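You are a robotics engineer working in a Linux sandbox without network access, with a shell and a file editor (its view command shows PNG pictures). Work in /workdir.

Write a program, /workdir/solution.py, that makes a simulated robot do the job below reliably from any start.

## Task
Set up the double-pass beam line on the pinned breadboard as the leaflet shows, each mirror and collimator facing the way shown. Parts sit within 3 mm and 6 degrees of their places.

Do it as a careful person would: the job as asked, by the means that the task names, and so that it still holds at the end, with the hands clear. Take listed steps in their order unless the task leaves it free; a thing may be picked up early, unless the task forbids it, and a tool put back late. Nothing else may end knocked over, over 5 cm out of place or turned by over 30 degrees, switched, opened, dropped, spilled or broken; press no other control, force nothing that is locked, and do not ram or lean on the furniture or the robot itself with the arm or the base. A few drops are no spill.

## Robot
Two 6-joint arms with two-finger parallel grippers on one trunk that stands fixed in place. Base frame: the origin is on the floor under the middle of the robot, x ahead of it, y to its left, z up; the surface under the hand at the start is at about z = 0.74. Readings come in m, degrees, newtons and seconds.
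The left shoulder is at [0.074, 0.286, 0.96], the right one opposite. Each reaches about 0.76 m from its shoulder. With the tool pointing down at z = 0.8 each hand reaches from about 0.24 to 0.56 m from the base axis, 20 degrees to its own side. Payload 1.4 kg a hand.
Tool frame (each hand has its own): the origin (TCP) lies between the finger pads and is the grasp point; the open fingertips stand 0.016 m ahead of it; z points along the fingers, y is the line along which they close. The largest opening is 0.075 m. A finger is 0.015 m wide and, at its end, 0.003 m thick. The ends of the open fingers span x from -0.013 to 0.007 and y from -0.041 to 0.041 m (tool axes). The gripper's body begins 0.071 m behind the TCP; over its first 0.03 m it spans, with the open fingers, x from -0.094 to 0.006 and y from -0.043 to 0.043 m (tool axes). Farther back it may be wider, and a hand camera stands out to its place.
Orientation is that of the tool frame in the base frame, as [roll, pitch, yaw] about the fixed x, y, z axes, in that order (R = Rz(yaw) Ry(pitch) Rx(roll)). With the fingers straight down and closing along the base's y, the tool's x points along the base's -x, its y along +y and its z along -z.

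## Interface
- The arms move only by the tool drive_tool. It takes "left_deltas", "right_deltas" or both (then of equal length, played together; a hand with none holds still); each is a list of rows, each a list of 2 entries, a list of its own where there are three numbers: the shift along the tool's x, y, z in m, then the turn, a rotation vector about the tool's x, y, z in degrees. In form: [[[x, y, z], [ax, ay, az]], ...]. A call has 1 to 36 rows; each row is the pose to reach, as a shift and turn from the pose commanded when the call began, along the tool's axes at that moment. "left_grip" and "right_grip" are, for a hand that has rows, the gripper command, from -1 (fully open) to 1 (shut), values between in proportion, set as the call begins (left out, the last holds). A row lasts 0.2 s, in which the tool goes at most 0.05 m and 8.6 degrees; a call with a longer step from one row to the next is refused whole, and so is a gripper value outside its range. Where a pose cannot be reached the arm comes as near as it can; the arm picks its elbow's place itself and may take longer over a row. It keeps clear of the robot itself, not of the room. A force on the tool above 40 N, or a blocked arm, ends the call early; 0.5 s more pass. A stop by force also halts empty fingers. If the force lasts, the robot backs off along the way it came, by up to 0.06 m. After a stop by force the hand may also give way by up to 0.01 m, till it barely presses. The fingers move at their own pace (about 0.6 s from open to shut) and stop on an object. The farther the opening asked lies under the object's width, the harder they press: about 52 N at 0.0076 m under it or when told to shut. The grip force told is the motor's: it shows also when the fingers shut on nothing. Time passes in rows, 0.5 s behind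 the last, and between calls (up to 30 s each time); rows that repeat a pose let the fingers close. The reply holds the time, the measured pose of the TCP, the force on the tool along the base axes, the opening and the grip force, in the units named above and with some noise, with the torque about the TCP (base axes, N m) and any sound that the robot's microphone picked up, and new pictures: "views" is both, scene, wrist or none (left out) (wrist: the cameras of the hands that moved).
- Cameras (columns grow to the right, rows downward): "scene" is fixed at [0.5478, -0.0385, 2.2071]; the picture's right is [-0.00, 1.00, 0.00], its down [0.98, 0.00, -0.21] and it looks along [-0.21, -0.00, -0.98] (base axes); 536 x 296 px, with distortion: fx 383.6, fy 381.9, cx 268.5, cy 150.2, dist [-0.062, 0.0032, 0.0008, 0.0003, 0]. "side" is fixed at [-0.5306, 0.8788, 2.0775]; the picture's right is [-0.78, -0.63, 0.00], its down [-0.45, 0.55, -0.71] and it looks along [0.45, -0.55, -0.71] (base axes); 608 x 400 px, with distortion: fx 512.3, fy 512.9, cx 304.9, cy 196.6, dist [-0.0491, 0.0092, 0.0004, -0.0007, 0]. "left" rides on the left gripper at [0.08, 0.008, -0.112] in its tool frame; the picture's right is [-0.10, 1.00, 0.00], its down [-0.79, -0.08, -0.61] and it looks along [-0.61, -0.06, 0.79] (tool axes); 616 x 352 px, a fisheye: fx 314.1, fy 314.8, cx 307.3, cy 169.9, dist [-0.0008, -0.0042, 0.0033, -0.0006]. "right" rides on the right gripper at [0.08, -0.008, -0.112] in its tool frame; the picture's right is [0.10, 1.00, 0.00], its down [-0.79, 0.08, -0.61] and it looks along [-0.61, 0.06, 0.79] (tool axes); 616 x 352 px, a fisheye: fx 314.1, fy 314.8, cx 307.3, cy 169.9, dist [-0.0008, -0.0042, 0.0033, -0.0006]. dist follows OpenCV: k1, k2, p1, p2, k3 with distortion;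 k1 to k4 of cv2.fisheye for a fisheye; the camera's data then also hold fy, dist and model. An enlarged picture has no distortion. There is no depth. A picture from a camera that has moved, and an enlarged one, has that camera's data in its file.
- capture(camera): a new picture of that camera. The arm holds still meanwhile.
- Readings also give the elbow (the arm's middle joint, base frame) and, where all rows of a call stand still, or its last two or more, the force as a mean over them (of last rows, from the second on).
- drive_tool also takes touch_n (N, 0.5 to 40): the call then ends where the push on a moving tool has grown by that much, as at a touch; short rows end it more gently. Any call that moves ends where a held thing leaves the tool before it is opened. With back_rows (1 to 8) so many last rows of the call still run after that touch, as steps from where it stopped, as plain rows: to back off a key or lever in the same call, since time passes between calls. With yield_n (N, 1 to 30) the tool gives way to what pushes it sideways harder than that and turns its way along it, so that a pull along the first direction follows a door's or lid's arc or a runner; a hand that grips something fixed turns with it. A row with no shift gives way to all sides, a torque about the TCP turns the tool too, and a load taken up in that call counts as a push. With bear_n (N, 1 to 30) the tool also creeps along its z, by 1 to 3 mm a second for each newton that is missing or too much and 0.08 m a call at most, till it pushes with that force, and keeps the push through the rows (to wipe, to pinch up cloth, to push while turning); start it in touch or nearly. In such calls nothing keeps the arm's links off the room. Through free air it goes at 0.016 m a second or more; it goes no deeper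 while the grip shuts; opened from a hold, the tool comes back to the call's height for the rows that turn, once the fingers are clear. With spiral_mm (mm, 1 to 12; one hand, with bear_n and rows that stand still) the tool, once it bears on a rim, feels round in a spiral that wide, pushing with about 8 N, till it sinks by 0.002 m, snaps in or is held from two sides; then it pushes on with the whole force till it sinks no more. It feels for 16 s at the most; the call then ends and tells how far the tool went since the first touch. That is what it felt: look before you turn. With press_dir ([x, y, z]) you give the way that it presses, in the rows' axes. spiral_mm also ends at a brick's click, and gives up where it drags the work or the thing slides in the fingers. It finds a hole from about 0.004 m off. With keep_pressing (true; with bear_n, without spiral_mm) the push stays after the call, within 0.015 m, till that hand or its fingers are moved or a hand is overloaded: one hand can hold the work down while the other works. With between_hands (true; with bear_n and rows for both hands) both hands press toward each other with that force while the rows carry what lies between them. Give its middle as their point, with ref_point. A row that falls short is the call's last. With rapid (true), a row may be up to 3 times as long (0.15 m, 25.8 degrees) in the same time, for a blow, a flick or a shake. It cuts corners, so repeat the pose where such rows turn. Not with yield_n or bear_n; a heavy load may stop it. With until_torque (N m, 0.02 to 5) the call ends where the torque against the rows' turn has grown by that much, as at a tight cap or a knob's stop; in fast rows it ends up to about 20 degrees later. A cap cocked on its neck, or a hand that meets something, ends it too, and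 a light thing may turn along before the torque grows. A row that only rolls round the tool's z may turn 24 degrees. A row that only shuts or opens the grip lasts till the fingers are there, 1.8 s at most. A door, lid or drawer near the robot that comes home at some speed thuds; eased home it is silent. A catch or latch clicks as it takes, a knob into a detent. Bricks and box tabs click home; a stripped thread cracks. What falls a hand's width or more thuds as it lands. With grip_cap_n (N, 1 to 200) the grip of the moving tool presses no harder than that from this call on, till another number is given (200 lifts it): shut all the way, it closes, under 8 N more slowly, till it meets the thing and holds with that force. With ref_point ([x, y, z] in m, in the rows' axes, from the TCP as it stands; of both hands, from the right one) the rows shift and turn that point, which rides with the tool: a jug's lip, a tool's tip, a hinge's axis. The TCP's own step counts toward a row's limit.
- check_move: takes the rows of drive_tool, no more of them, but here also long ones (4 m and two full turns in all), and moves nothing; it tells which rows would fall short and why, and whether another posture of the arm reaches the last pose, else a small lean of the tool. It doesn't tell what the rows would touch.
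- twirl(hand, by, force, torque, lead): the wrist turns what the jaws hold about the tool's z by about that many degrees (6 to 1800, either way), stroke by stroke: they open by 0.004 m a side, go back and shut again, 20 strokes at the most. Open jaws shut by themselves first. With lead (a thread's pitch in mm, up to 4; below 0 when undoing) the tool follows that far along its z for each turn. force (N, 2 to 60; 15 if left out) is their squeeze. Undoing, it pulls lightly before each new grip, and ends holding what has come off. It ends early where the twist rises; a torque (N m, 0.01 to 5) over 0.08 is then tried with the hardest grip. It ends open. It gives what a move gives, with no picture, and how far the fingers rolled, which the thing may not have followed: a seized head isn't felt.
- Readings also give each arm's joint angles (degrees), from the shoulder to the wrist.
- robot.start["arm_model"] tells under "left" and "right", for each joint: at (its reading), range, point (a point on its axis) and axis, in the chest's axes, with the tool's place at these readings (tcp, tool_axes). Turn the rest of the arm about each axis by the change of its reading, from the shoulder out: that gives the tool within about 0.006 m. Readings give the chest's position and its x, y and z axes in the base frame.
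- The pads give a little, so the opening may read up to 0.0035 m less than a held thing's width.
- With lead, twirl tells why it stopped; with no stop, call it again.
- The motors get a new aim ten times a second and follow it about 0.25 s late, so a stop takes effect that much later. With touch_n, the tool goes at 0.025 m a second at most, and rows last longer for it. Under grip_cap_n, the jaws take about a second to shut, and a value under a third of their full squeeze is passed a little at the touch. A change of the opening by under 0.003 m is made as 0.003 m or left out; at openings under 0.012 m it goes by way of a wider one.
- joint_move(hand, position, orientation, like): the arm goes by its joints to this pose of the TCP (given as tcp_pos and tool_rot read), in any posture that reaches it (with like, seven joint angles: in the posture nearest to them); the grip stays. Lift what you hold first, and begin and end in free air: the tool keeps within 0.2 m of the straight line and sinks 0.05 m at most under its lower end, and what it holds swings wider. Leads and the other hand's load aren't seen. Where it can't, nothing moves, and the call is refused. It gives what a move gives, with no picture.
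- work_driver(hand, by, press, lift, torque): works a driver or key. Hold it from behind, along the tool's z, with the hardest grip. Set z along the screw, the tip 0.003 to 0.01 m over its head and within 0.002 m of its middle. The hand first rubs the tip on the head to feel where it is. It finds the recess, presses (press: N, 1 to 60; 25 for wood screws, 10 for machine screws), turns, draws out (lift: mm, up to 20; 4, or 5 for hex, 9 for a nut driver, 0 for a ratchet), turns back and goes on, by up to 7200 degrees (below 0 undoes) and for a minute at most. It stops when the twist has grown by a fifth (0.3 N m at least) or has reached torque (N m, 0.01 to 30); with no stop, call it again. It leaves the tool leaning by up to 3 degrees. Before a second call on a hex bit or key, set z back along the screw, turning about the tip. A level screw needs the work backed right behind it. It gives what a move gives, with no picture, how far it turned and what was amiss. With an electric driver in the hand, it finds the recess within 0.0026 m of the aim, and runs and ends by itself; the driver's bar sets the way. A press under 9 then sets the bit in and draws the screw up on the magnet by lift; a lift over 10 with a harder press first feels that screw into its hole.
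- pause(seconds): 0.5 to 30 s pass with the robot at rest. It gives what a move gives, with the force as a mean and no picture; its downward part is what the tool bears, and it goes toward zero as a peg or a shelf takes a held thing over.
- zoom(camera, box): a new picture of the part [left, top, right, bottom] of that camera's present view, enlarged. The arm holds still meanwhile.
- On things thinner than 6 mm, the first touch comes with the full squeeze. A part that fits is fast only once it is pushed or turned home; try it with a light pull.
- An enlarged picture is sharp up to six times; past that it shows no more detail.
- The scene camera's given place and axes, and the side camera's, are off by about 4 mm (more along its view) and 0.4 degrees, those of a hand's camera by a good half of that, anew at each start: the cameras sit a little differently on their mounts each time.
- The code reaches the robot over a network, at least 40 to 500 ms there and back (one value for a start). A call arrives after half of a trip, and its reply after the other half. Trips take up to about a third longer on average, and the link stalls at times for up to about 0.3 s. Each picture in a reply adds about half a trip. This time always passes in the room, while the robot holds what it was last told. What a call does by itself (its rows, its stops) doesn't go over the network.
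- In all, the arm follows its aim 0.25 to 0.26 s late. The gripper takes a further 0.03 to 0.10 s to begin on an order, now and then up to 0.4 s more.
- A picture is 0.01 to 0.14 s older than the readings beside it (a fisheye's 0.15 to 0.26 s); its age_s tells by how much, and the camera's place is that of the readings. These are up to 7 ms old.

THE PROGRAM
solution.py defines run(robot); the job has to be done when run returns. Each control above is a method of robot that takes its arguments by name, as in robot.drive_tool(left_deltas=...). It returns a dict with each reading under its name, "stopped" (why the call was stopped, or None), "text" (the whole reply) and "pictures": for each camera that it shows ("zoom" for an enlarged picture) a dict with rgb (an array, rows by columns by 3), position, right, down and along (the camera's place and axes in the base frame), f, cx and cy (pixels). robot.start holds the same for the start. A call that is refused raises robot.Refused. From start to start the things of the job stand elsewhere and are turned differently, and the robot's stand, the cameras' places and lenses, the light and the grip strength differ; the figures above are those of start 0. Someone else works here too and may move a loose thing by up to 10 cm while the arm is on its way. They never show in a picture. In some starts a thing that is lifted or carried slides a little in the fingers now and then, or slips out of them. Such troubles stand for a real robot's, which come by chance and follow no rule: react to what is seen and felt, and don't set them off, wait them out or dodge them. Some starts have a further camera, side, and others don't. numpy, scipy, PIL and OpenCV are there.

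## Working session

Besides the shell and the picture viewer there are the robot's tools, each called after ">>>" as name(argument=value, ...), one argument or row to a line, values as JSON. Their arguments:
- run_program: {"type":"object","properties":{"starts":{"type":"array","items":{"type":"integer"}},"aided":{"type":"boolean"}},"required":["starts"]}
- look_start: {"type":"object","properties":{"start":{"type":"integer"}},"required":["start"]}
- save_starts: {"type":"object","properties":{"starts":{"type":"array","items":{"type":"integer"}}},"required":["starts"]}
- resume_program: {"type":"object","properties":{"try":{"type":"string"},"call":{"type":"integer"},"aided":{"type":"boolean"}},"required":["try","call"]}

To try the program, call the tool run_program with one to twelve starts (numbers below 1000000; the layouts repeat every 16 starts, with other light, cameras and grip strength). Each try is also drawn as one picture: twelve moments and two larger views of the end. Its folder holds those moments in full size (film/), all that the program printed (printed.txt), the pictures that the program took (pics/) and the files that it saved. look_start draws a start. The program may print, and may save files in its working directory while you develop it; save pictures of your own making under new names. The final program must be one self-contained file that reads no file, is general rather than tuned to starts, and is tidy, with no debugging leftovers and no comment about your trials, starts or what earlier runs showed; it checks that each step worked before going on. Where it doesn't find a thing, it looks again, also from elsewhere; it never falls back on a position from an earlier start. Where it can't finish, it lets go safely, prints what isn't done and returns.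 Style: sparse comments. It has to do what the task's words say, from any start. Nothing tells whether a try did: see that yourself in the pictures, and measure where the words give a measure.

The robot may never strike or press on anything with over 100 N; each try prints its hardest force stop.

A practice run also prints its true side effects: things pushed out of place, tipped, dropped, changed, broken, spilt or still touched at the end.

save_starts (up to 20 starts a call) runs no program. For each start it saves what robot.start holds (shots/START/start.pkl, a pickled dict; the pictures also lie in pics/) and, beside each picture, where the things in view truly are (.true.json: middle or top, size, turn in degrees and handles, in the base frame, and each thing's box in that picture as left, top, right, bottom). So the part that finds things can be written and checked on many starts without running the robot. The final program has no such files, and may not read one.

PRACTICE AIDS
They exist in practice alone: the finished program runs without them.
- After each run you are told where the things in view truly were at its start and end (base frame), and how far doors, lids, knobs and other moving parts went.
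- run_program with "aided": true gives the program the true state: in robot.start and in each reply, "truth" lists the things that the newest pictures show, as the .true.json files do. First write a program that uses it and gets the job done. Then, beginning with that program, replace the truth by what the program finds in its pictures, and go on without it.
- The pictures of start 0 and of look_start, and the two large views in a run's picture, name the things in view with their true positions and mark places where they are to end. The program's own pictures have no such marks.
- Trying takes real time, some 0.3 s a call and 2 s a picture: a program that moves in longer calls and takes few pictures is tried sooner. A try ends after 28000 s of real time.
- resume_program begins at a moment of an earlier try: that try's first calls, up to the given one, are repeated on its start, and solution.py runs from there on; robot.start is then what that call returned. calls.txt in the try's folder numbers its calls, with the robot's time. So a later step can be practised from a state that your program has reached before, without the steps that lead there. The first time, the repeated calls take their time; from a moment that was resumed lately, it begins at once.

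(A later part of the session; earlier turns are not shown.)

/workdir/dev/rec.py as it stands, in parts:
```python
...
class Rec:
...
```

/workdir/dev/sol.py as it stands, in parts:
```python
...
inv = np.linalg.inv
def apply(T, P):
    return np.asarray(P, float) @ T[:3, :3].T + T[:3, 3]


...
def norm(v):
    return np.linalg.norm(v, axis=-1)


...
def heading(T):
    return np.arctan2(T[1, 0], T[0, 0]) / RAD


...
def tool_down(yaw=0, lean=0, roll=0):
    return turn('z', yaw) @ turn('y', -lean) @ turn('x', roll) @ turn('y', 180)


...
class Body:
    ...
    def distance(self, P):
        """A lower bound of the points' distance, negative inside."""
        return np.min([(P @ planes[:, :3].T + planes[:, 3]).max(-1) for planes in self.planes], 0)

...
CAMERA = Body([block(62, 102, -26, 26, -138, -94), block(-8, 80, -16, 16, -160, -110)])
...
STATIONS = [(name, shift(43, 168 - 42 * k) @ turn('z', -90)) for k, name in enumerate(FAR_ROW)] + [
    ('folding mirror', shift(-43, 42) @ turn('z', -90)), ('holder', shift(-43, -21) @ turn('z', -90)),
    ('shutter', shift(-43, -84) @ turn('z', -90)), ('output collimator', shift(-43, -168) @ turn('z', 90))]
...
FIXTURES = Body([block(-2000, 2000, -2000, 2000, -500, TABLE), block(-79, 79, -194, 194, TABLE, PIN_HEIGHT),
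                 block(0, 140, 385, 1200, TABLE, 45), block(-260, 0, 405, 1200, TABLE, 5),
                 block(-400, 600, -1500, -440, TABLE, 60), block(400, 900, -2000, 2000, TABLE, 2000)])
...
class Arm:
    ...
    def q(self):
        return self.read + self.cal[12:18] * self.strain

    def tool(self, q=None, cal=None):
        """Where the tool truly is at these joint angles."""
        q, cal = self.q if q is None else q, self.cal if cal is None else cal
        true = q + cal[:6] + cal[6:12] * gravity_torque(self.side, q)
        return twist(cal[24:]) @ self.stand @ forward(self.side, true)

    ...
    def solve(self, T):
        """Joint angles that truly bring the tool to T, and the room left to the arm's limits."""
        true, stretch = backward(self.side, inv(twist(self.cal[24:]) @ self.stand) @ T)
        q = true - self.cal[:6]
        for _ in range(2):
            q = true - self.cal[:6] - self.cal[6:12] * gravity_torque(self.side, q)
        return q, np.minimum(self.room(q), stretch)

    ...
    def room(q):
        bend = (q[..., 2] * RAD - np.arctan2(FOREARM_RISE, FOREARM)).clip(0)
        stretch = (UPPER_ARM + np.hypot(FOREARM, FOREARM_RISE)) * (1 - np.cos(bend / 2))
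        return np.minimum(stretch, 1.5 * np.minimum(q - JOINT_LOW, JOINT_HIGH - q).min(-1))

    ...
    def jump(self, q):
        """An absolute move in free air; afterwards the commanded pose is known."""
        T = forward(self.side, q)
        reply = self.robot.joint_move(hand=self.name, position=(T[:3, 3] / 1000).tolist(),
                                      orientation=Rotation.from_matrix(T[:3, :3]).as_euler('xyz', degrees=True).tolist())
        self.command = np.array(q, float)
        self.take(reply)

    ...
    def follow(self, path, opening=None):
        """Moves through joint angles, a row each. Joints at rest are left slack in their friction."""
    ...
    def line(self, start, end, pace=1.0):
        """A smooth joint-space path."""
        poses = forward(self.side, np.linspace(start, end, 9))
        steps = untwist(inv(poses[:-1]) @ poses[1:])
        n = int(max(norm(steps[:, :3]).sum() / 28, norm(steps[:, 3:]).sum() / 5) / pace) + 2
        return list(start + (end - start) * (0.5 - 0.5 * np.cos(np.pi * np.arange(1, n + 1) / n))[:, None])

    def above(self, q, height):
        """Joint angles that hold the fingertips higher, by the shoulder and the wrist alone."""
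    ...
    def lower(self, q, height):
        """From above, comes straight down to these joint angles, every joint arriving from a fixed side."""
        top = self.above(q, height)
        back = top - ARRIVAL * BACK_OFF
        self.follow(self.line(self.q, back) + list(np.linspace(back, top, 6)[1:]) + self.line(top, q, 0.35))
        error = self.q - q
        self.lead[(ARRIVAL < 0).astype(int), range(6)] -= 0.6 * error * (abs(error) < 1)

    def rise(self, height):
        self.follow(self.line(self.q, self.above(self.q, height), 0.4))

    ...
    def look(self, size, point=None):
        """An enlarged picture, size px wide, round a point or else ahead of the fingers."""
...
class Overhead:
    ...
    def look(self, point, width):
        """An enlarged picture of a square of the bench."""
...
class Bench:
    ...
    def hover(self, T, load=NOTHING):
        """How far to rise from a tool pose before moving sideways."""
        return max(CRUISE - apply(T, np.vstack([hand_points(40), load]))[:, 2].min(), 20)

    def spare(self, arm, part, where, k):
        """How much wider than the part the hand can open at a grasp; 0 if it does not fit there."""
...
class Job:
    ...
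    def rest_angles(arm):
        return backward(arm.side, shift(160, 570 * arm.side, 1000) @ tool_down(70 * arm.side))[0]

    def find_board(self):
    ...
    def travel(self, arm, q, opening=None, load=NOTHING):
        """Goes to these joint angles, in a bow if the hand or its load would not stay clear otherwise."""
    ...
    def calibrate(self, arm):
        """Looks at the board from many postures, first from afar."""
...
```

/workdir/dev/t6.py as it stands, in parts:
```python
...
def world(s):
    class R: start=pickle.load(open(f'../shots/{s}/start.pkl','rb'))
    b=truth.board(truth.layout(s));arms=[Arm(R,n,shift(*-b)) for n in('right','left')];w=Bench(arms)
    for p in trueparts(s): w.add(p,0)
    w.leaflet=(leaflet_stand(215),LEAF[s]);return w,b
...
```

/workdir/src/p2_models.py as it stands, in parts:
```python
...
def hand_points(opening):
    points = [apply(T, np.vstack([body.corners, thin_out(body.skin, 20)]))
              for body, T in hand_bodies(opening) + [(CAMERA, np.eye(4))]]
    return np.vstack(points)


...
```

```bash
cd /workdir; cat src/p4b_find.py src/p5_plan.py
```

```text
# ---------------------------------------------------------------- finding things

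def paint_maps(colours):
    """How well colours, relative to the bench's, match each paint."""
    hue, saturation, value = np.moveaxis(cv2.cvtColor(np.float32(colours), cv2.COLOR_RGB2HSV), -1, 0)
    warm = np.clip((saturation - 0.09) / 0.1, 0, 1) * np.clip((value - 0.35) / 0.15, 0, 1)
    cool = np.clip((saturation - 0.25) / 0.12, 0, 1)
    maps = [(cool if 90 < h < 330 else warm) * np.clip((22 - abs((hue - h + 180) % 360 - 180)) / 10, 0, 1)
            for h in HUES.values()]
    dull = np.clip((0.55 - saturation) / 0.2, 0, 1)
    return np.array(maps + [dull * np.clip((0.78 - value) / 0.25, 0, 1), dull * np.clip((value - 0.25) / 0.2, 0, 1)])


def gradients(image):
    gx, gy = (cv2.Sobel(image, -1, *order, scale=0.125) for order in ((1, 0), (0, 1)))
    xx, yy, xy = (gx * gx).sum(2), (gy * gy).sum(2), (gx * gy).sum(2)
    return np.sqrt(xx + yy), np.arctan2(2 * xy, xx - yy) / 2


def level_doubt(T, *sigmas):
    """A covariance given along the world's axes, in those of the pose."""
    R = np.kron(np.eye(2), T[:3, :3])
    return R.T @ spread(*sigmas) @ R


class Sighting:
    """A part fitted to a view, judged by its edges and paints."""

    def __init__(self, view, name, start, doubt, reach, covers=()):
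        kind, scale = KINDS[name], view.scale(start[:3, 3])
        self.fit = fit = Fit(view, kind.body, start, doubt, narrowing(reach * scale), covers)
        self.name, self.T, self.score = name, fit.T, 0.0
        eye = apply(inv(fit.T), view.eye)
        P, paints = kind.seen_spots(eye)
        shown = view.shows(apply(fit.T, P), covers)
        if fit.score and shown.sum() > 3:
            P, paints = apply(fit.T, P[shown]), paints[shown]
            match = paint_maps(view.sample(view.pixels(P)[None], view.rgb) / view.white)[paints, 0, range(len(P))]
            paint = min((match[paints == k].sum() + 2) / ((paints == k).sum() + 3) for k in set(paints))
            places, _, kinds = fit.edges
            weights = np.where(kinds == Body.CREASE, 0.4, 1) * np.where(places[:, 2] > 8.5, 1, 0.4)
            share = fit.count / len(kind.body.seen_edges(eye)[0])
            self.score = np.average(fit.support, weights=weights) * min(paint / 0.35, 1) * min(share / 0.35, 1)


def recognise(view, point, stances, covers=(), span=22):
    """The best sightings of parts whose middle is near the point; stances tells for each name how it may stand."""
    n, scale, centre = span + 48, view.scale(point), view.pixels(point)
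    steps = np.arange(-n, n + 0.1, 0.5) * scale
    grid = centre + np.stack(np.meshgrid(steps, steps), -1)
    patch = view.sample(grid, cv2.GaussianBlur(view.image, (0, 0), max(0.2 * scale, 0.3)))
    strength, angle = gradients(patch)
    strength = np.clip((strength - 1.5 * np.percentile(strength, 30)) / 0.012, 0, 1)
    clues = [cv2.dilate(strength * np.cos(angle - k * np.pi / 8) ** 8, np.ones((5, 5)))[::2, ::2] for k in range(8)]
    clues = np.vstack([clues, paint_maps(view.sample(grid[::2, ::2], view.rgb) / view.white)]) - 0.4
    behind = view.on_level(grid[::6, ::6], TABLE)
    shown = view.shows(behind.reshape(-1, 3), covers).reshape(behind.shape[:2])
    clues *= cv2.resize(np.float32(shown), clues.shape[1:])
    windows = np.lib.stride_tricks.sliding_window_view(np.float32(clues), (2 * span + 1,) * 2, axis=(1, 2))
    found = []
    for name, poses in stances.items():
        kind, matches = KINDS[name], []
        for T in poses:
            middle = apply(T, kind.body.centre)
            T = shift(*(view.on_level(centre, middle[2]) - middle)) @ T
            eye = apply(inv(T), view.eye)
            P, D, _ = (column[::2] for column in kind.body.seen_edges(eye))
            along = view.pixels(apply(T, P + D)) - view.pixels(apply(T, P))
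            Q, paints = kind.seen_spots(eye)
            maps = np.r_[(np.round(np.arctan2(along[:, 0], -along[:, 1]) * 8 / np.pi) % 8).astype(int), paints + 8]
            weights = np.r_[norm(along) / scale, np.where(paints == PAINTS.index('metal'), 0.15, 0.8)]
            u = np.clip((view.pixels(apply(T, np.vstack([P, Q]))) - centre) / scale + 48, 0, 96).round().astype(int)
            merit = np.tensordot(np.float32(weights), windows[maps, u[:, 1], u[:, 0]], 1) / weights.sum() ** 0.5
            row, column = np.unravel_index(merit.argmax(), merit.shape)
            moved = view.on_level(centre + (np.array([column, row]) - span) * scale, middle[2])
            matches.append((merit.max(), name, shift(*(moved - apply(T, kind.body.centre))) @ T))
        kept = []
        for match in sorted(matches, key=lambda m: -m[0]):
            if len(kept) < 3 and all(norm(untwist(inv(other[2]) @ match[2])[3:]) > 30 for other in kept):
                kept.append(match)
        found += kept
    found.sort(key=lambda m: -m[0])
    slack = (3, 4, 4) if on_board(point, 20) else (1, 0.5, 0.5)
    sightings = [Sighting(view, name, T, level_doubt(T, 3, 3, *slack, 8), 2.5, covers)
                 for merit, name, T in found[:6] if merit > 0.65 * found[0][0] > 0]
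    strength *= cv2.resize(np.float32(shown), strength.shape) > 0.9
    for sighting in sightings:
        body, (inside, drawn) = KINDS[sighting.name].body, np.zeros((2, *strength.shape), np.uint8)
        corners, edges = (((view.pixels(apply(sighting.T, P)) - centre) / scale + n) * 2
                          for P in (body.corners, body.seen_edges(apply(inv(sighting.T), view.eye))[0]))
        cv2.fillConvexPoly(inside, cv2.convexHull(np.int32(corners)), 1)
        drawn[tuple(np.int32(edges.round().clip(0, len(drawn) - 1)).T[::-1])] = 1
        near = cv2.dilate(inside, np.ones((21, 21))) * strength ** 2
        sighting.explained = (near * (cv2.distanceTransform(1 - drawn, cv2.DIST_L2, 3) < 3.5)).sum() / (near.sum() + 50)
    return sorted(sightings, key=lambda s: -s.score * s.explained ** 0.5)


class Clutter:
    """Where a view shows something on the bench or the board that is not accounted for."""

    def __init__(self, view, covers):
        x, y = np.meshgrid(np.arange(-250, 300, 1.5), np.arange(-358, 400, 1.5), indexing='ij')
        P = np.stack([x, y, 0 * x + TABLE / 2], -1)
        plan = cv2.medianBlur(view.sample(view.pixels(P)), 5)
        edges = cv2.dilate(np.clip(gradients(plan)[0] / 0.015 - 0.6, 0, 1), np.ones((2, 2)))[::2, ::2]
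        self.view, self.points, plan = view, P[::2, ::2], plan[::2, ::2]
        outside = np.maximum(abs(x) - 79, abs(y) - 194)[::2, ::2]
        shown = view.shows(self.points.reshape(-1, 3), covers).reshape(outside.shape)
        board = shown & (outside < -7)
        self.busy = edges * (shown & (outside > 9))
        if board.any():
            self.busy[board] = np.clip(norm(plan[board] - np.median(plan[board], 0)) / 0.1 - 1, 0, 1)
        self.open = view.shows(self.points.reshape(-1, 3), border=25 * view.scale((0, 0, 0))).reshape(outside.shape)
        self.explain(covers)

    def explain(self, covers):
        busy = self.busy > 0
        self.busy[busy] *= self.view.shows(self.points[busy], [(body, T, 6) for body, T, _ in covers])

    def dismiss(self, point):
        self.open &= norm(self.points - self.view.on_level(self.view.pixels(point), TABLE / 2)) > 15

    def spot(self, least):
        density = cv2.GaussianBlur(self.busy, (0, 0), 4.5, borderType=cv2.BORDER_CONSTANT)
        density *= (density >= cv2.dilate(density, np.ones((5, 5)))) & self.open
        point = self.points[np.unravel_index(density.argmax(), density.shape)]
        return self.view.on_level(self.view.pixels(point), TABLE + 15) if density.max() > least else None


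def locate_leaflet(view):
    """The pose of the middle of the leaflet's lower edge, from its dark pictures on the white sheet; or None."""
    y, height = (a.ravel() for a in np.meshgrid(np.arange(-204.0, 205, 8), np.arange(6.0, 125, 7)))
    depth = np.max([[cv2.pointPolygonTest(np.float32(outline), p, True) for p in zip(y, height)]
                    for outline in LEAFLET_PICTURES], 0)
    weights = np.where(depth > 0, -1 / (depth > 0).sum(), 1 / (depth <= 0).sum())
    P = apply(turn('y', LEAFLET_SLOPE), np.c_[0 * y, y, height])
    light = cv2.GaussianBlur(view.image.mean(2), (0, 0), 2 * view.scale((200, 0, 50)))
    best = np.array([200.0, 0, 0])
    for span, step in (((72, 240, 21), (8, 12, 3)), ((10, 15, 4), (2, 3, 1))):
        offsets = np.array(list(product(*[np.arange(-a, a + 1, b) for a, b in zip(span, step)])))
        poses = turn('z', best[2] + offsets[:, 2])
        poses[:, :3, 3] = (best + offsets) * (1, 1, 0) + (0, 0, TABLE)
        contrast = np.concatenate([view.sample(view.pixels(apply_each(some, P)), light) @ weights
                                   for some in np.array_split(poses, 20)])
        best = best + offsets[contrast.argmax()]
    return poses[contrast.argmax()] if contrast.max() > 0.12 else None


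# ---------------------------------------------------------------- planning

CRUISE = 75.0
NOTHING = np.zeros((0, 3))
BOWS = sorted((np.array([0, -a, b, c, 0, 0]) for a in (0, 3, 7, 12, 20, 30) for b in (-12, -5, 0, 8, 20)
               for c in (-10, 0, 12)), key=norm)


class Bench:
    """What is known to stand where, and which moves that leaves free."""

    def __init__(self, arms):
        self.arms, self.parts, self.rack = arms, [], {}
        self.leaflet = (leaflet_stand(600), shift(150, 0, TABLE))

    def seated(self, station):
        return next((part for part in self.parts if part.station == station), None)

    def add(self, part, least):
        """Notes a part if it was seen clearly enough, and more clearly than one too many of its kind."""
        if part.score < least:
            return False
        if part.name not in self.missing():
            rival = min((other for other in self.parts if other.name == part.name), key=lambda other: other.score)
            if rival.score > part.score:
                return False
            self.parts.remove(rival)
        self.parts.append(part)
        self.note_slot(part)
        return True

    def note_slot(self, part):
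        if part.name in HOLDER_OF and part.T[2, 2] > 0.95 and abs(part.T[2, 3] - RACK_FLOOR) < 3 and not part.handled:
            self.rack[part.name] = shift(*part.T[:2, 3], RACK_FLOOR) @ turn('z', 90)

    def missing(self):
        names = [name for name, _ in STATIONS]
        for part in self.parts:
            names.remove(part.name)
        return sorted(set(names))

    def stances(self, name, point, tipped):
        """How a part may stand or lie near a point."""
        kind, level = KINDS[name], shift(z=2 if on_board(point, 5) else TABLE)
        if name in HOLDER_OF:
            poses = [shift(z=8 if on_board(point) else RACK_FLOOR) @ turn('z', -90)]
        else:
            poses = list(level @ turn('z', np.arange(0, 180 if kind.twofold else 360, 12)))
        if tipped:
            poses += [T for rest in kind.rests for T in level @ turn('z', np.arange(0, 360, 12)) @ rest]
        return poses

    def bodies(self, *skipped):
        return [(part.kind.body, part.T) for part in self.parts if part not in skipped] + [
            (RACK_POSTS, T) for T in self.rack.values()]

    def covers(self, *skipped):
        return [(body, T, 1.5) for body, T in self.bodies(*skipped)]

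    def gap(self, arm, poses, points):
        """How far points carried at these tool poses stay from the furniture and the robot's own stand."""
        P = apply_each(poses, points)
        stand, where = self.leaflet
        gaps = [FIXTURES.distance(P), stand.distance(apply(inv(where), P)) - 5, apply(inv(arm.stand), P)[..., 0] - 140]
        return np.min(gaps, 0).min(-1)

    def hover(self, T, load=NOTHING):
        """How far to rise from a tool pose before moving sideways."""
        return max(CRUISE - apply(T, np.vstack([hand_points(40), load]))[:, 2].min(), 20)

    def spare(self, arm, part, where, k):
        """How much wider than the part the hand can open at a grasp; 0 if it does not fit there."""
        grasps, widths, _ = part.kind.grasps
        T = where @ grasps[k]
        if arm.room(arm.above(arm.solve(T)[0], self.hover(T) + 15)) < 3:
            return 0
        others = [apply(pose_, body.skin) for body, pose_ in self.bodies(part) if norm(pose_[:3, 3] - T[:3, 3]) < 220]
        clouds = [(apply(inv(T), np.vstack(others + [NOTHING])), 3.5),
                  (apply(inv(grasps[k]), part.kind.body.skin), 1.5)]
        down = -300 * T[2, :3]
        for spare in (16, 12, 8):
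            opening = round(widths[k] + spare)
            hand = hand_bodies(opening) + [(CAMERA, np.eye(4))]
            if self.gap(arm, T[None], hand_points(opening))[0] > 1.5 and not any(
                    body.blocks(P - at[:3, 3], P - at[:3, 3] + down, margin).any()
                    for body, at in hand for P, margin in clouds):
                return spare
        return 0

    def strain(self, arm, poses):
        """A cost for working at tool poses; infinite out of reach."""
        room = arm.solve(poses)[1]
        lean = np.arcsin(-poses[..., 2, 0]) / RAD
        cost = ((lean - 10) / 40) ** 2 + 3 * np.maximum(1 - room / 28, 0) ** 2
        return np.where((room > 6) & (poses[..., 2, 2] < -0.45), cost, np.inf)

    def cheapest(self, part, options, tries=60):
        """The best of options (cost, arm, grasp, places) whose hand fits at all its places."""
        best, known = None, {}
        for cost, arm, k, places in sorted(options, key=lambda o: o[0])[:tries]:
            if best and cost >= best[0]:
                break
            for where in places:
                key = (arm, k, where.tobytes())
                if key not in known:
                    known[key] = self.spare(arm, part, where, k)
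                cost += {16: 0, 12: 0.2, 8: 0.8, 0: np.inf}[known[key]]
                if np.isinf(cost):
                    break
            if cost < (best[0] if best else np.inf):
                best = (cost, arm, k, places[-1])
        return best

    def direct(self, part, start, goals):
        """The best single carry: cost, arm, grasp, goal."""
        grasps, _, prices = part.kind.grasps
        options = []
        for arm, goal in product(self.arms, goals):
            cost = prices + 0.5 * self.strain(arm, start @ grasps) + self.strain(arm, goal @ grasps)
            options += [(cost[k], arm, k, (start, goal)) for k in np.flatnonzero(np.isfinite(cost))]
        return self.cheapest(part, options)

    def free_spots(self, part):
        """Upright poses on the open bench, with a cost for being near other things."""
        spots = np.array(list(product(range(-200, 131, 15), range(-310, 341, 15), [TABLE])), float)
        gap = np.minimum(np.maximum(abs(spots[:, 0]) - 79, abs(spots[:, 1]) - 194),
                         self.leaflet[0].distance(apply(inv(self.leaflet[1]), spots)) - 30)
        for body, T in self.bodies(part):
            gap = np.minimum(gap, norm((spots - apply(T, body.centre))[:, :2]) - (45 if body is RACK_POSTS else 25))
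        order = np.argsort(-gap)
        spots = thin_out(np.c_[spots, gap][order][gap[order] > 42] * (1, 1, 0, 1e-3), 55)
        yaws = turn('z', np.arange(0, 180 if part.kind.twofold else 360, 22.5))
        return (np.array([shift(x, y, TABLE) @ R for x, y, _, _ in spots for R in yaws]).reshape(-1, 4, 4),
                np.repeat(np.maximum(65 - spots[:, 3] * 1e3, 0) / 40, len(yaws)))

    def usable(self, part, places):
        """For each arm, the costs of all grasps at the best of these places."""
        grasps, _, prices = part.kind.grasps
        costs = {}
        for arm in self.arms:
            cost = np.array([self.strain(arm, where @ grasps) for where in places])
            for i, k in np.argwhere(np.isfinite(cost)):
                cost[i, k] += {16: 0, 12: 0.2, 8: 0.8, 0: np.inf}[self.spare(arm, part, places[i], k)]
            costs[arm] = cost.min(0) + prices
        return costs

    def by_way_of(self, part, goals):
        """The first of two or more carries, to a spot on the bench from which the goal is easier."""
        grasps = part.kind.grasps[0]
        spots, crowding = self.free_spots(part)
        if not len(spots):
            return None
        onward = np.full(len(spots), 20.0)
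        for arm, cost in self.usable(part, goals).items():
            k = np.flatnonzero(np.isfinite(cost))
            if len(k):
                onward = np.minimum(onward, (cost[k] + self.strain(arm, spots[:, None] @ grasps[k])).min(1))
        way = norm(spots[:, :2, 3] - part.T[:2, 3]) + norm(spots[:, :2, 3] - goals[0][:2, 3])
        options = []
        for arm, cost in self.usable(part, [part.T]).items():
            for k in np.flatnonzero(np.isfinite(cost)):
                total = cost[k] + 0.5 * self.strain(arm, spots @ grasps[k]) + onward + crowding + way / 600
                options += [(total[i], arm, k, (spots[i],)) for i in np.argsort(total)[:25] if np.isfinite(total[i])]
        return self.cheapest(part, options, 200)

    def goals(self, station):
        name, T = STATIONS[station]
        return [T, T @ turn('z', 180)] if KINDS[name].twofold else [T]
```

```bash
cd /workdir; cat src/p6_job.py; cat solution.py; cat build.py; cat dev/rec.py dev/sub.py dev/t6.py dev/fake.py dev/viz.py dev/mont.py dev/truth.py
```

```text
# ---------------------------------------------------------------- the job

class Job:
    def __init__(self, robot):
        self.arms = [Arm(robot, name, shift(-500, 0, -750)) for name in ('right', 'left')]
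        self.overhead, self.bench = Overhead(robot, self.arms), Bench(self.arms)
        self.active = None

    @staticmethod
    def rest_angles(arm):
        return backward(arm.side, shift(160, 570 * arm.side, 1000) @ tool_down(70 * arm.side))[0]

    def find_board(self):
        for arm in self.arms:
            arm.jump(self.rest_angles(arm))
        first = self.overhead.stand
        for guess in board_guesses(self.overhead.look((0, 0, 0), 950), 220):
            self.overhead.stand = inv(guess) @ first
            fit = fit_board(self.overhead.look((0, 0, 0), 320), spread(15, 15, 7, 0.4, 0.4, 3))
            if fit:
                self.overhead.stand = inv(fit.T) @ self.overhead.stand
                board = inv(self.overhead.stand)
                for arm in self.arms:
                    arm.stand = inv(shift(*board[:2, 3], 750) @ turn('z', heading(board)))
                return fit
        raise Trouble('the breadboard was not found')

    def search(self, view, closer, fallen):
        """Adds the missing parts that show in a view, taking a closer look at each candidate."""
        bench = self.bench
        clutter = Clutter(view, bench.covers() + [(*bench.leaflet, 0)])
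        while (point := clutter.spot(0.12 if fallen else 0.25)) is not None:
            doubtful = [part for part in bench.parts if part.score < 0.58 and not fallen]
            stances = {name: bench.stances(name, point, fallen) for name in bench.missing() + [p.name for p in doubtful]}
            if not stances:
                return
            found = recognise(closer(point), point, stances, bench.covers()) if fallen or not on_board(point) else []
            if found and bench.add(Part(found[0].name, found[0].T, found[0].score), 0.5 if fallen else 0.44):
                clutter.explain(bench.covers())
            else:
                clutter.dismiss(point)

    def survey(self, near=(0, 0, 0)):
        """Looks for all parts whose place is not known: from above, then with the hands' cameras."""
        def nearest_first(xs, ys):
            return sorted(product(xs, ys, [0]), key=lambda point: norm(np.subtract(point, near)))

        self.park()
        for fallen, tile in product((False, True), nearest_first((-130, 130), (-240, 20, 280))):
            if self.bench.missing() or not fallen:
                self.search(self.overhead.look(tile, 460), lambda point: self.overhead.look(point, 190), fallen)
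        for spot in nearest_first((-180, -60, 60, 170), range(-290, 351, 128)):
            if self.bench.missing() and (view := self.look_at(spot, 330, 280)):
                self.search(view, lambda point: view, True)

    def look_at(self, point, distance, size):
        """A picture of a point from whichever hand gets there, or None."""
        arms = self.arms[::-1] if point[1] > 0 else self.arms
        for further, arm, lean, yaw in product((0, 60, 120), arms, (0, 15, -15, 30, 45), (0, -30, 30)):
            q = self.viewpoint(arm, point, distance + further, yaw, lean)
            if q is not None:
                self.travel(arm, q, opening=0)
                return arm.look(size, point)

    def travel(self, arm, q, opening=None, load=NOTHING):
        """Goes to these joint angles, in a bow if the hand or its load would not stay clear otherwise."""
        if self.active not in (None, arm):
            self.park()
        self.active = arm
        points = np.vstack([hand_points(round(max(arm.opening, opening or 0))), load])
        path = np.array([arm.q] + arm.line(arm.q, q))
        swell = np.sin(np.pi * np.linspace(0, 1, len(path))) ** 2

        def margins(way):
            poses = arm.tool(way)
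            return np.c_[apply_each(poses, points)[..., 2].min(1), self.bench.gap(arm, poses, points), arm.room(way)]

        extra = min(len(path), 20) * swell[:, None] * (1, 0.5, 0)
        needed = np.minimum(margins(path[[0, -1]]).min(0), (CRUISE, 20, 10)) - 3 + extra
        best = None
        for bow in BOWS:
            way = path + swell[:, None] * bow
            lack = (needed - margins(way)).max()
            if not best or lack < best[0]:
                best = (lack, way)
            if lack <= 0:
                break
        arm.follow(best[1][1:], opening)

    def park(self):
        if self.active:
            self.travel(self.active, self.rest_angles(self.active))
        self.active = None

    def viewpoint(self, arm, target, distance, yaw, lean, roll=0):
        """Joint angles from which the target shows just ahead of the fingers, or None."""
        T = tool_down(yaw, lean, roll)
        ray = (T @ arm.eye)[:3, :3] @ unit(np.array([0, -0.25, 1]))
        T[:3, 3] = np.asarray(target) - distance * ray - (T @ arm.eye)[:3, 3]
        q, room = arm.solve(T)
        clear = apply(T, hand_points(0))[:, 2].min() > CRUISE + 20 and self.bench.gap(arm, T[None], hand_points(0))[0] > 25
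        return q if clear and room > 20 else None

    def sight_board(self, arm, view, covers=()):
        """Fits the board, calibrates the arm with it and corrects the view."""
        fit = fit_board(view, arm.board_doubt(), self.bench.covers() + list(covers))
        if fit:
            arm.learn(inv(view.camera) @ fit.T, fit.cov)
            view.move(inv(fit.T))
        return fit

    def calibrate(self, arm):
        """Looks at the board from many postures, first from afar."""
        rng = np.random.default_rng(0)
        options = []
        for _ in range(600):
            target = (rng.uniform(-20, 20), rng.uniform(-130, 130), 0)
            distance, yaw = rng.uniform(230, 370), rng.uniform(-100, 100)
            q = self.viewpoint(arm, target, distance, yaw, rng.uniform(-20, 35), rng.uniform(-20, 20))
            if q is not None:
                options.append((q, distance - 2 * abs(yaw)))
        options = np.array([q for q, ease in sorted(options, key=lambda o: -o[1])])
        chosen = [0]
        for _ in range(24):
            self.travel(arm, options[chosen[-1]], opening=0)
            self.sight_board(arm, arm.look(280))
            if len(arm.sightings) >= 12:
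                return
            gaps = norm((options[:, None] - options[chosen]) * (1.5, 1.5, 1, 1, 1.5, 0.6)).min(1)
            chosen.append(int(gaps[:max(len(options) * len(chosen) // 4, 1)].argmax()))
        raise Trouble(f'the {arm.name} arm does not see the breadboard well enough')
import sys; sys.path.insert(0,'/workdir/dev')
from rec import *
import sol
from sol import *
def run(robot):
    r=Rec(robot);j=Job(r);log=open('log.txt','w');t=time.time()
    f=j.find_board()
    print(f.score,f.count,untwist(inv(j.overhead.stand)),file=log)
    L=j.overhead.lens;cam=j.overhead.stand@picture_pose(L);H,W=L['rgb'].shape[:2]
    P=np.array([(x,y,z) for x in range(-280,361,20) for y in range(-400,441,20) for z in(-10,)]+[(300,y,250) for y in range(-340,300,20)]+[(230,y,130) for y in range(-340,300,20)])
    C=apply(inv(cam),P);n=C[:,:2]/C[:,2:];u=np.array([L['cx'],L['cy']])+L['f']*n*(1+L['dist'][0]*(n*n).sum(1))[:,None]
    h=H//6;w=W//6;cells=np.unique(np.floor(u/(w-8,h-8)).astype(int),axis=0);tiles=[]
    for c in cells:
        o=np.clip(c*(w-8,h-8)-4,0,(W-w,H-h));tiles.append(robot.zoom(camera='scene',box=[*o.tolist(),*(o+(w,h)).tolist()])['pictures']['zoom'])
    pickle.dump((tiles,j.overhead.stand,[a.read for a in j.arms]),open('tiles.pkl','wb'))
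import sys,glob
src=''.join(open(f).read() for f in sorted(glob.glob('/workdir/src/p*.py')))
open('/workdir/dev/sol.py','w').write(src)
if 'final' in sys.argv: open('/workdir/solution.py','w').write(src)
import pickle,time,sys,traceback,numpy as np
np.set_printoptions(precision=2,suppress=True,linewidth=200)
class Rec:
    def __init__(s,r): s.r=r;s.start=r.start;s.Refused=r.Refused;s.f=open('calls.pkl','wb');pickle.dump(r.start,s.f);s.n=0;s.truth=r.start.get('truth');s.t=0
    def __getattr__(s,name):
        def call(**kw):
            t=time.time()
            try: out=getattr(s.r,name)(**kw)
            except s.Refused as e:
                pickle.dump((name,kw,('refused',str(e))),s.f);raise
            s.t+=time.time()-t
            s.n+=1;pickle.dump((name,kw,out),s.f);s.f.flush()
            if out.get('truth'): s.truth=out['truth']
            return out
        return call
class Refused(Exception): pass
class Replay:
    Refused=Refused
    def __init__(s,run): s.f=open(f'/workdir/runs/{run}/calls.pkl','rb');s.start=pickle.load(s.f);s.n=0;s.truth=s.start.get('truth')
    def __getattr__(s,name):
        def call(**kw):
            n,k,out=pickle.load(s.f);s.n+=1;s.kw=k
            assert n==name,(s.n,n,name)
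            if isinstance(out,tuple): raise Refused(out[1])
            if out.get('truth'): s.truth=out['truth']
            return out
        return call
def sub(f,a,b):
    f='/workdir/src/'+[n for n in __import__('os').listdir('/workdir/src') if n.startswith(f)][0]
    s=open(f).read();assert s.count(a)==1,(f,a,s.count(a));open(f,'w').write(s.replace(a,b))
def cut(f,a,b,new):
    f='/workdir/src/'+[n for n in __import__('os').listdir('/workdir/src') if n.startswith(f)][0]
    s=open(f).read();assert s.count(a)==1,(f,a,s.count(a));i=s.index(a);j=s.index(b,i+1) if b else len(s);open(f,'w').write(s[:i]+new+s[j:])
from fake import *
import sys
LEAF={**pickle.load(open('leaf0.pkl','rb')),**pickle.load(open('leaf1.pkl','rb')),0:shift(185,-20,TABLE),10:shift(185,-20,TABLE)}
def world(s):
    class R: start=pickle.load(open(f'../shots/{s}/start.pkl','rb'))
    b=truth.board(truth.layout(s));arms=[Arm(R,n,shift(*-b)) for n in('right','left')];w=Bench(arms)
    for p in trueparts(s): w.add(p,0)
    w.leaflet=(leaflet_stand(215),LEAF[s]);return w,b
def desc(w,part,o):
    c,arm,k,goal=o;G=part.kind.grasps;T=goal@G[0][k]
    return f"{arm.name[0]} c{c:.1f} lean{np.degrees(np.arcsin(-T[2,0])):.0f} w{G[1][k]:.0f} room{arm.solve(part.T@G[0][k])[1]:.0f}/{arm.solve(T)[1]:.0f}"
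if __name__=='__main__':
  for s in map(int,sys.argv[1:]):
    w,b=world(s);t=time.time();n=0;out=[]
    for group in (range(9),range(9,13),range(13,17)):
        todo=list(group)
        while todo:
            O=[(w.direct(p,p.T,w.goals(k)),p,k) for k in todo for p in w.parts if p.name==STATIONS[k][0] and p.station is None];D=[o for o in O if o[0]]
            n+=1
            if D:
                o,p,k=min(D,key=lambda o:o[0][0])
                if o[0]>5: out.append(f'{p.name}>{k} '+desc(w,p,o))
                p.T=o[3];p.station=k;todo.remove(k);continue
            for _,p,k in O:
                o=w.by_way_of(p,w.goals(k))
                if o and p.failures<3: out.append(f'VIA {p.name[:8]} {o[1].name[0]}{o[0]:.0f}');p.T=o[3];p.failures+=1;break
            else: out.append('STUCK '+str([(p.name,k,(p.T[:2,3]+b[:2]).round().tolist(),round(heading(p.T))) for _,p,k in O]));break
    print(s,b[:2].round(),n,'carries',round(time.time()-t),'s','; '.join(out),flush=True)
from rec import *
from viz import *
import truth,glob
NAME={'shutter block':'shutter','splitter block':'splitter','iris mount':'iris','slotted holder':'holder','half-wave plate':'red frame','framed lens':'blue frame','quarter-wave plate':'yellow frame'}
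RUNS=['012_start2','012_start9']+[f'013_start{s}' for s in (17,19,20,21,22,23,24,27,28,29,30,31)]
def trueparts(s):
    T=truth.layout(s%16);return [Part(NAME.get(n,n),shift(x,y,RACK_FLOOR if 'frame' in NAME.get(n,n) else TABLE)@turn('z',a)) for n,x,y,a in truth.parts(T)+[('green frame',-41.3,-314,-90)]]
class Fake:
    def __init__(s,run):
        s.r=Replay(run);s.start=s.r.start;s.tiles=pickle.load(open(f'/workdir/runs/{run}/tiles.pkl','rb'))[0];s.n=0;s.num=int(run.split('start')[1])
    def joint_move(s,**k): return s.r.joint_move(**k)
    def zoom(s,camera,box):
        s.n+=1
        if s.n<=1:
            out=s.r.zoom();
            if s.n==1: s.wide=out['pictures']['zoom']
            return out
        L=s.start['pictures']['scene'];C=picture_pose(L);c=(np.array(box[:2])+box[2:])/2
        d=unit(np.r_[(c-(L['cx'],L['cy']))/L['f'],1]);x=unit(np.cross((0,1,0),d));R=C[:3,:3]@np.array([x,np.cross(d,x),d]).T
        H,W=L['rgb'].shape[:2];z=W/(box[2]-box[0]);f=L['f']*z;K=np.array([[f,0,W/2],[0,f,H/2],[0,0,1]]);k=2 if z<4.5 else 1
        out=np.zeros((H*k,W*k,3),np.uint8)
        for t in [s.wide]+s.tiles:
            Kt=np.array([[t['f'],0,t['cx']],[0,t['f'],t['cy']],[0,0,1]]);M=np.array([[k,0,(k-1)/2],[0,k,(k-1)/2],[0,0,1]])@K@R.T@picture_pose(t)[:3,:3]@inv(Kt)
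            m=np.zeros(t['rgb'].shape[:2],np.uint8);m[3:-3,3:-3]=1;m=cv2.warpPerspective(m,M,(W*k,H*k),flags=0)>0
            if m.any(): out[m]=cv2.warpPerspective(t['rgb'],M,(W*k,H*k),flags=cv2.INTER_CUBIC)[m]
        return {'pictures':{'zoom':dict(rgb=cv2.resize(out,(W,H),interpolation=cv2.INTER_AREA),f=f,cx=W/2,cy=H/2,position=L['position'],right=R[:,0],down=R[:,1],along=R[:,2])}}
def job(run):
    r=Fake(run);j=Job(r);j.find_board();return j,trueparts(r.num)
import cv2,numpy as np,sol
from sol import *
from mont import mont
def base(v,sc=1.5,gamma=0.8): return cv2.resize((255*(v.rgb[:,:,::-1]/255.)**gamma).astype(np.uint8),None,fx=sc,fy=sc,interpolation=cv2.INTER_CUBIC)
def dots(im,v,U,cols,r=7):
    sc=im.shape[1]/v.size[0]
    for (x,y),c in zip(U,cols):
        if abs(x)<3000 and abs(y)<3000: cv2.circle(im,(int((x+.5)*sc*8-4),int((y+.5)*sc*8-4)),r,c,-1,cv2.LINE_AA,3)
    return im
def drawfit(im,v,body,T,covers=(),r=7):
    E=v.edges_of(body,T,covers)
    if len(E[0])==0: return im
    o,w,J=v.edge_offsets(T,E,2);s=np.sqrt(w)*np.exp(-.5*(o/.9)**2)
    return dots(im,v,v.pixels(apply(T,E[0])),[(0,255,0) if k>.5 else (255,0,255) for k in s],r)
def label(im,t,y=18): cv2.putText(im,t,(5,y),0,.6,(0,0,0),4);cv2.putText(im,t,(5,y),0,.6,(0,255,255),1);return im
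def loadviews(run):
    import pickle
    return [View(p,c,[(b,T@t,2.5) for b,t in hand_bodies(o)]) for p,c,T,o in pickle.load(open(f'/workdir/runs/{run}/views.pkl','rb'))]
import sys,cv2,numpy as np,glob
def mont(ims,cols,size=None,out='/workdir/v.png'):
    h=max(i.shape[0] for i in ims);w=max(i.shape[1] for i in ims)
    ims=[cv2.copyMakeBorder(i,0,h-i.shape[0],0,w-i.shape[1],cv2.BORDER_CONSTANT) for i in ims]
    if size: ims=[cv2.resize(i,(size,int(size*h/w)),interpolation=cv2.INTER_AREA if size<w else cv2.INTER_CUBIC) for i in ims]
    while len(ims)%cols: ims.append(ims[0]*0)
    cv2.imwrite(out,np.vstack([np.hstack(ims[i:i+cols]) for i in range(0,len(ims),cols)]))
if __name__=='__main__':
    cols=int(sys.argv[1]);size=int(sys.argv[2]);mont([cv2.imread(f) for f in sys.argv[3:]],cols,size)
import pickle,json,glob,numpy as np
def layout(s):
    d={}
    for f in glob.glob(f'/workdir/shots/{s}/pics/*.true.json'):
        j=json.load(open(f));j=j if isinstance(j,list) else j.get('things',j)
        for t in j: d[(t['name'],tuple(t['centre']))]=t
    return list(d.values())
OFF={'input collimator':-4,'output collimator':-4,'end mirror':2,'folding mirror':-4.5}
def board(T):
    l=[t for t in T if t['name']=='framed lens'][0]['centre'];return np.array([l[0]*1000-30.7,l[1]*1000+266,750])
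def parts(T,b=None):
    b=board(T) if b is None else b;out=[]
    for t in T:
        a=np.radians(t['yaw']);c=np.array(t['centre'])*1000-b;o=OFF.get(t['name'],0)
        out.append((t['name'],c[0]-o*np.cos(a),c[1]-o*np.sin(a),t['yaw']))
    return out
if __name__=='__main__':
    import cv2
    im=np.full((700,1000,3),255,np.uint8);A=[];gaps=[]
    cv2.rectangle(im,(500-194,350-79),(500+194,350+79),(0,0,0))
    for s in range(16):
        T=layout(s);P=[p for p in parts(T) if 'plate' not in p[0] and 'lens' not in p[0]];print(s,len(P),board(T),end='; ')
        X=np.array([p[1:3] for p in P]);D=np.linalg.norm(X[:,None]-X,axis=2)+np.eye(len(X))*1e3;gaps.append(D.min())
        for n,x,y,a in P:
            A.append((x,y));cv2.polylines(im,[cv2.boxPoints(((500-y,350-x),(54,24),-a)).astype(int)],True,(200,100,0))
    A=np.array(A);print(A.min(0),A.max(0),np.round(gaps));cv2.imwrite('../v.png',im)
```

View /workdir/start0/pics/000_scene.png

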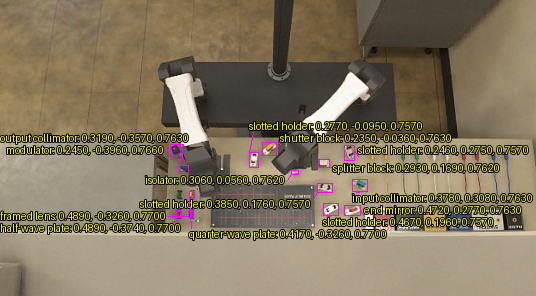

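```bash
cd /workdir; ls dev runs start0/pics; cat dev/t14.py; python3 -c "
import json
for t in json.load(open('shots/5/pics/000_scene.true.json')): print(t)
" | cut -c1-330 | head -30
```

```text
dev:
__pycache__
an1.py
an2.py
an3.py
an4.py
an5.py
bT.pkl
bboard.py
bundle.py
cal_007_start0.pkl
cal_007_start10.pkl
cal_009_start0.pkl
cal_009_start10.pkl
core0.py
fake.py
fing.py
hx.py
kin.py
kin0.py
leaf0.pkl
leaf1.pkl
mod0.py
mont.py
plot.py
rec.py
sol.py
sub.py
t1.py
t10.py
t10s.py
t11.py
t12.py
t13.py
t14.py
t2.py
t3.py
t4.py
t5.py
t6.py
t7.py
t8.py
t9.py
truth.py
viz.py

runs:
002_start1
003_start6
004_start6
005_start0
006_start0
007_start0
007_start1
007_start10
008_start7
009_start0
009_start10
010_start0
010_start6
011_start2
011_start9
012_start2
012_start9
013_start17
013_start19
013_start20
013_start21
013_start22
013_start23
013_start24
013_start27
013_start28
013_start29
013_start30
013_start31

start0/pics:
000_left.json
000_left.png
000_right.json
000_right.png
000_scene.json
000_scene.png
000_side.json
000_side.png
from fake import *
import sys
W={}
for run in RUNS[int(sys.argv[1])::2]:
    j,P=job(run);t=time.time();L=locate_leaflet(j.overhead.look((220,-20,60),560));j.bench.leaflet=(leaflet_stand(215),L);j.look_at=lambda *a:None;j.survey();E=[]
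    for s in j.bench.parts:
        p=min((p for p in P if p.name==s.name),key=lambda p:norm(p.T[:3,3]-s.T[:3,3]));d=untwist(inv(p.T)@s.T);E.append((norm(d[:2]),abs((d[5]+90)%180-90 if p.kind.twofold else d[5])))
    print(run[9:],j.bench.missing(),np.max(E,0),round(time.time()-t),end='; ',flush=True);W[j.overhead.robot.num%16]=L
pickle.dump(W,open(f'leaf{sys.argv[1]}.pkl','wb'))
if sys.argv[1]=='0': print({n:[T[2,:3].round(1).tolist() for T in k.rests] for n,k in KINDS.items() if n in('end mirror','iris','holder','red frame','input collimator')})
time_s
things
```

```bash
cd /workdir/dev; export OMP_NUM_THREADS=1 OPENBLAS_NUM_THREADS=1; python3 ../build.py; cat > t15.py <<'E'
from t6 import *
r=pickle.load(open('../shots/0/start.pkl','rb'))
print([j['range'] for j in r['arm_model']['left']['joints']] if 'joints' in r['arm_model']['left'] else r['arm_model']['left'])
for s,name,xy in((5,'holder',(751,181)),(6,'isolator',(727,93)),(6,'splitter',None),(8,'output collimator',(682,-98)),(9,'input collimator',(761,211)),(15,'input collimator',(716,211))):
    w,b=world(s)
    p=min((p for p in w.parts if p.name==name),key=lambda p:norm(p.T[:2,3]+b[:2]-(xy or (0,0))))
    where=p.T if xy else STATIONS[3][1]
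    print(s,name,'board',b[:2].round(),'at',where[:2,3].round(),round(heading(where)),'leaf',w.leaflet[1][:2,3].round(),round(heading(w.leaflet[1])))
    G,W,C=p.kind.grasps
    for arm in w.arms:
        rows=[]
        for k in range(len(G)):
            T=where@G[k];q,room=arm.solve(T)
            if room>-8 and T[2,2]<-0.2:
                P=apply(T,hand_points(round(W[k]+12)))
                rows.append(f'   {arm.name[0]} w{W[k]:.0f} tilt{np.degrees(np.arccos(-T[2,2])):.0f} room{room:.0f} hov{arm.room(arm.above(q,w.hover(T)+15)):.0f} fix{FIXTURES.distance(P).min():.0f} leaf{w.leaflet[0].distance(apply(inv(w.leaflet[1]),P)).min():.0f} z{T[2,3]-where[2,3]:.0f} q5 {q[4]:.0f} q6 {q[5]:.0f} sp{w.spare(arm,p,where,k)}')
        print('\n'.join(rows[:9]))
E
python3 t15.py | cut -c1-300
```

```text
{'at': [44.6, 17.2, 0.0, 89.24, 72.74, 91.1, 43.67], 'range': [[-148.0, 173.0], [-88.0, 118.0], [0.0, 0.0], [2.0, 175.0], [-88.0, 88.0], [2.0, 178.0], [-118.0, 118.0]], 'point': [[0.06, 0.3, -0.0409], [0.0742, 0.2859, 0.0], [0.0742, 0.2859, 0.0], [0.1298, 0.2311, 0.2522], [0.3092, 0.0542, 0.2404], [
5 holder board [558. -60.] at [193. 241.] 60 leaf [126. -66.] -8

   l w14 tilt48 room-8 hov0 fix12 leaf63 z28 q5 72 q6 -17 sp0
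   l w14 tilt54 room12 hov12 fix0 leaf68 z27 q5 70 q6 -15 sp0
   l w14 tilt60 room27 hov27 fix-15 leaf72 z26 q5 68 q6 -13 sp0
   l w14 tilt66 room39 hov39 fix-30 leaf76 z25 q5 67 q6 -11 sp0
   l w14 tilt72 room48 hov48 fix-44 leaf80 z24 q5 65 q6 -9 sp0
   l w14 tilt78 room52 hov52 fix-58 leaf82 z23 q5 64 q6 -6 sp0
6 isolator board [608. -60.] at [119. 153.] 106 leaf [182.  63.] 0

   l w28 tilt60 room7 hov7 fix-8 leaf65 z34 q5 124 q6 23 sp0
   l w28 tilt66 room19 hov19 fix-23 leaf63 z32 q5 127 q6 20 sp0
   l w28 tilt72 room29 hov29 fix-37 leaf63 z31 q5 130 q6 16 sp0
   l w28 tilt78 room34 hov34 fix-52 leaf61 z29 q5 132 q6 11 sp0
6 splitter board [608. -60.] at [43. 42.] -90 leaf [182.  63.] 0
   r w24 tilt42 room1 hov1 fix18 leaf137 z42 q5 109 q6 23 sp0
   r w24 tilt48 room39 hov39 fix-9 leaf138 z6 q5 113 q6 22 sp0
   r w24 tilt54 room54 hov54 fix-11 leaf137 z6 q5 115 q6 20 sp0
   r w24 tilt60 room63 hov63 fix-26 leaf136 z5 q5 118 q6 18 sp0
   r w24 tilt66 room60 hov60 fix-40 leaf136 z5 q5 120 q6 15 sp0
   r w24 tilt72 room57 hov57 fix-53 leaf135 z5 q5 122 q6 12 sp0
   r w24 tilt78 room55 hov55 fix-67 leaf134 z4 q5 124 q6 8 sp0
   l w24 tilt48 room19 hov19 fix-9 leaf138 z6 q5 115 q6 24 sp0
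   l w24 tilt54 room34 hov34 fix-11 leaf137 z6 q5 118 q6 22 sp0
   l w24 tilt60 room48 hov48 fix-26 leaf136 z5 q5 120 q6 20 sp0
   l w24 tilt66 room56 hov56 fix-40 leaf136 z5 q5 123 q6 17 sp0
   l w24 tilt72 room53 hov53 fix-53 leaf135 z5 q5 125 q6 13 sp0
   l w24 tilt78 room50 hov50 fix-67 leaf134 z4 q5 127 q6 9 sp0
8 output collimator board [558.  40.] at [ 123. -138.] -23 leaf [198. -15.] 7
   r w14 tilt54 room1 hov1 fix17 leaf85 z44 q5 46 q6 -44 sp0
   r w14 tilt60 room13 hov13 fix1 leaf84 z43 q5 42 q6 -41 sp0
   r w14 tilt66 room25 hov25 fix-13 leaf84 z42 q5 37 q6 -36 sp0
   r w14 tilt72 room21 hov21 fix-21 leaf79 z46 q5 34 q6 -29 sp0
   r w14 tilt78 room16 hov16 fix-34 leaf80 z46 q5 31 q6 -21 sp0
   r w30 tilt48 room-2 hov0 fix12 leaf78 z42 q5 123 q6 36 sp0
   r w30 tilt54 room13 hov13 fix-3 leaf78 z42 q5 127 q6 34 sp0
   r w30 tilt60 room27 hov27 fix-8 leaf78 z42 q5 131 q6 30 sp0
   r w30 tilt66 room38 hov38 fix-14 leaf77 z41 q5 135 q6 26 sp0
   l w30 tilt66 room2 hov2 fix-14 leaf77 z41 q5 101 q6 5 sp0
   l w30 tilt72 room12 hov12 fix-27 leaf77 z41 q5 101 q6 4 sp0
   l w30 tilt78 room20 hov20 fix-39 leaf77 z41 q5 102 q6 3 sp0
9 input collimator board [558. -60.] at [203. 271.] 162 leaf [194. -63.] 1

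   l w30 tilt54 room2 hov2 fix14 leaf75 z41 q5 80 q6 -8 sp0
   l w30 tilt60 room18 hov18 fix-1 leaf79 z41 q5 79 q6 -7 sp0
   l w30 tilt66 room32 hov32 fix-15 leaf83 z40 q5 78 q6 -6 sp0
   l w30 tilt72 room42 hov42 fix-28 leaf87 z40 q5 77 q6 -4 sp0
   l w30 tilt78 room50 hov50 fix-41 leaf91 z39 q5 76 q6 -3 sp0
15 input collimator board [508. -10.] at [208. 221.] -58 leaf [182. -48.] -7

   l w14 tilt48 room-1 hov0 fix15 leaf34 z45 q5 123 q6 35 sp0
   l w14 tilt54 room15 hov15 fix-0 leaf35 z44 q5 127 q6 33 sp0
   l w14 tilt60 room30 hov30 fix-2 leaf35 z43 q5 131 q6 30 sp0
   l w14 tilt66 room38 hov38 fix-13 leaf37 z42 q5 134 q6 26 sp0
   l w14 tilt72 room35 hov35 fix-21 leaf28 z46 q5 136 q6 20 sp0
   l w14 tilt78 room31 hov31 fix-34 leaf28 z46 q5 139 q6 14 sp0
   l w30 tilt60 room-4 hov0 fix-1 leaf34 z42 q5 41 q6 -41 sp0
   l w30 tilt66 room7 hov7 fix-14 leaf33 z41 q5 37 q6 -36 sp0
   l w30 tilt72 room17 hov17 fix-27 leaf34 z41 q5 33 q6 -30 sp0
```

```bash
cd /workdir; cat > solution.py <<'E'
import sys; sys.path.insert(0,'/workdir/dev')
from rec import *
import sol
from sol import *
def run(robot):
    r=Rec(robot);j=Job(r);log=open('log.txt','w');t=time.time()
    j.find_board();R,L=j.arms;views=[]
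    for q6 in (90,0):
        q=np.array([25,10,100,-20,90,q6]);R.jump(q)
        p=apply(R.tool(),(20,0,-80));views.append((j.overhead.look(p,190),R.tool()));views.append((j.overhead.look(p,330),R.tool()))
    pickle.dump([(v.rgb,v.f,v.middle,v.camera,T) for v,T in views],open('hand.pkl','wb'))
    R.jump(j.rest_angles(R));j.calibrate(R)
    for lean in (60,72):
        T=tool_down(10,lean);low=apply(T,CAMERA.corners);low=low[low[:,2]<low[:,2].min()+1].mean(0)
        T[:3,3]=np.array([0,-120,12])-low;q=R.solve(T)[0];j.travel(R,R.above(q,80),opening=0);R.lower(q,20)
        for d in range(12,-31,-3):
            T[:3,3]=np.array([0,-120,d])-low
            R.follow(R.line(R.q,R.solve(T)[0],0.3));A=R.tool()
            print(lean,d,'model low',apply(A,CAMERA.corners)[:,2].min().round(1),'tcp',A[:3,3],'tilt',np.degrees(np.arccos(-A[2,2])).round(1),R.q-R.solve(T)[0],file=log)
        R.rise(100)
E
python3 build.py
```

```text
(no output)
```

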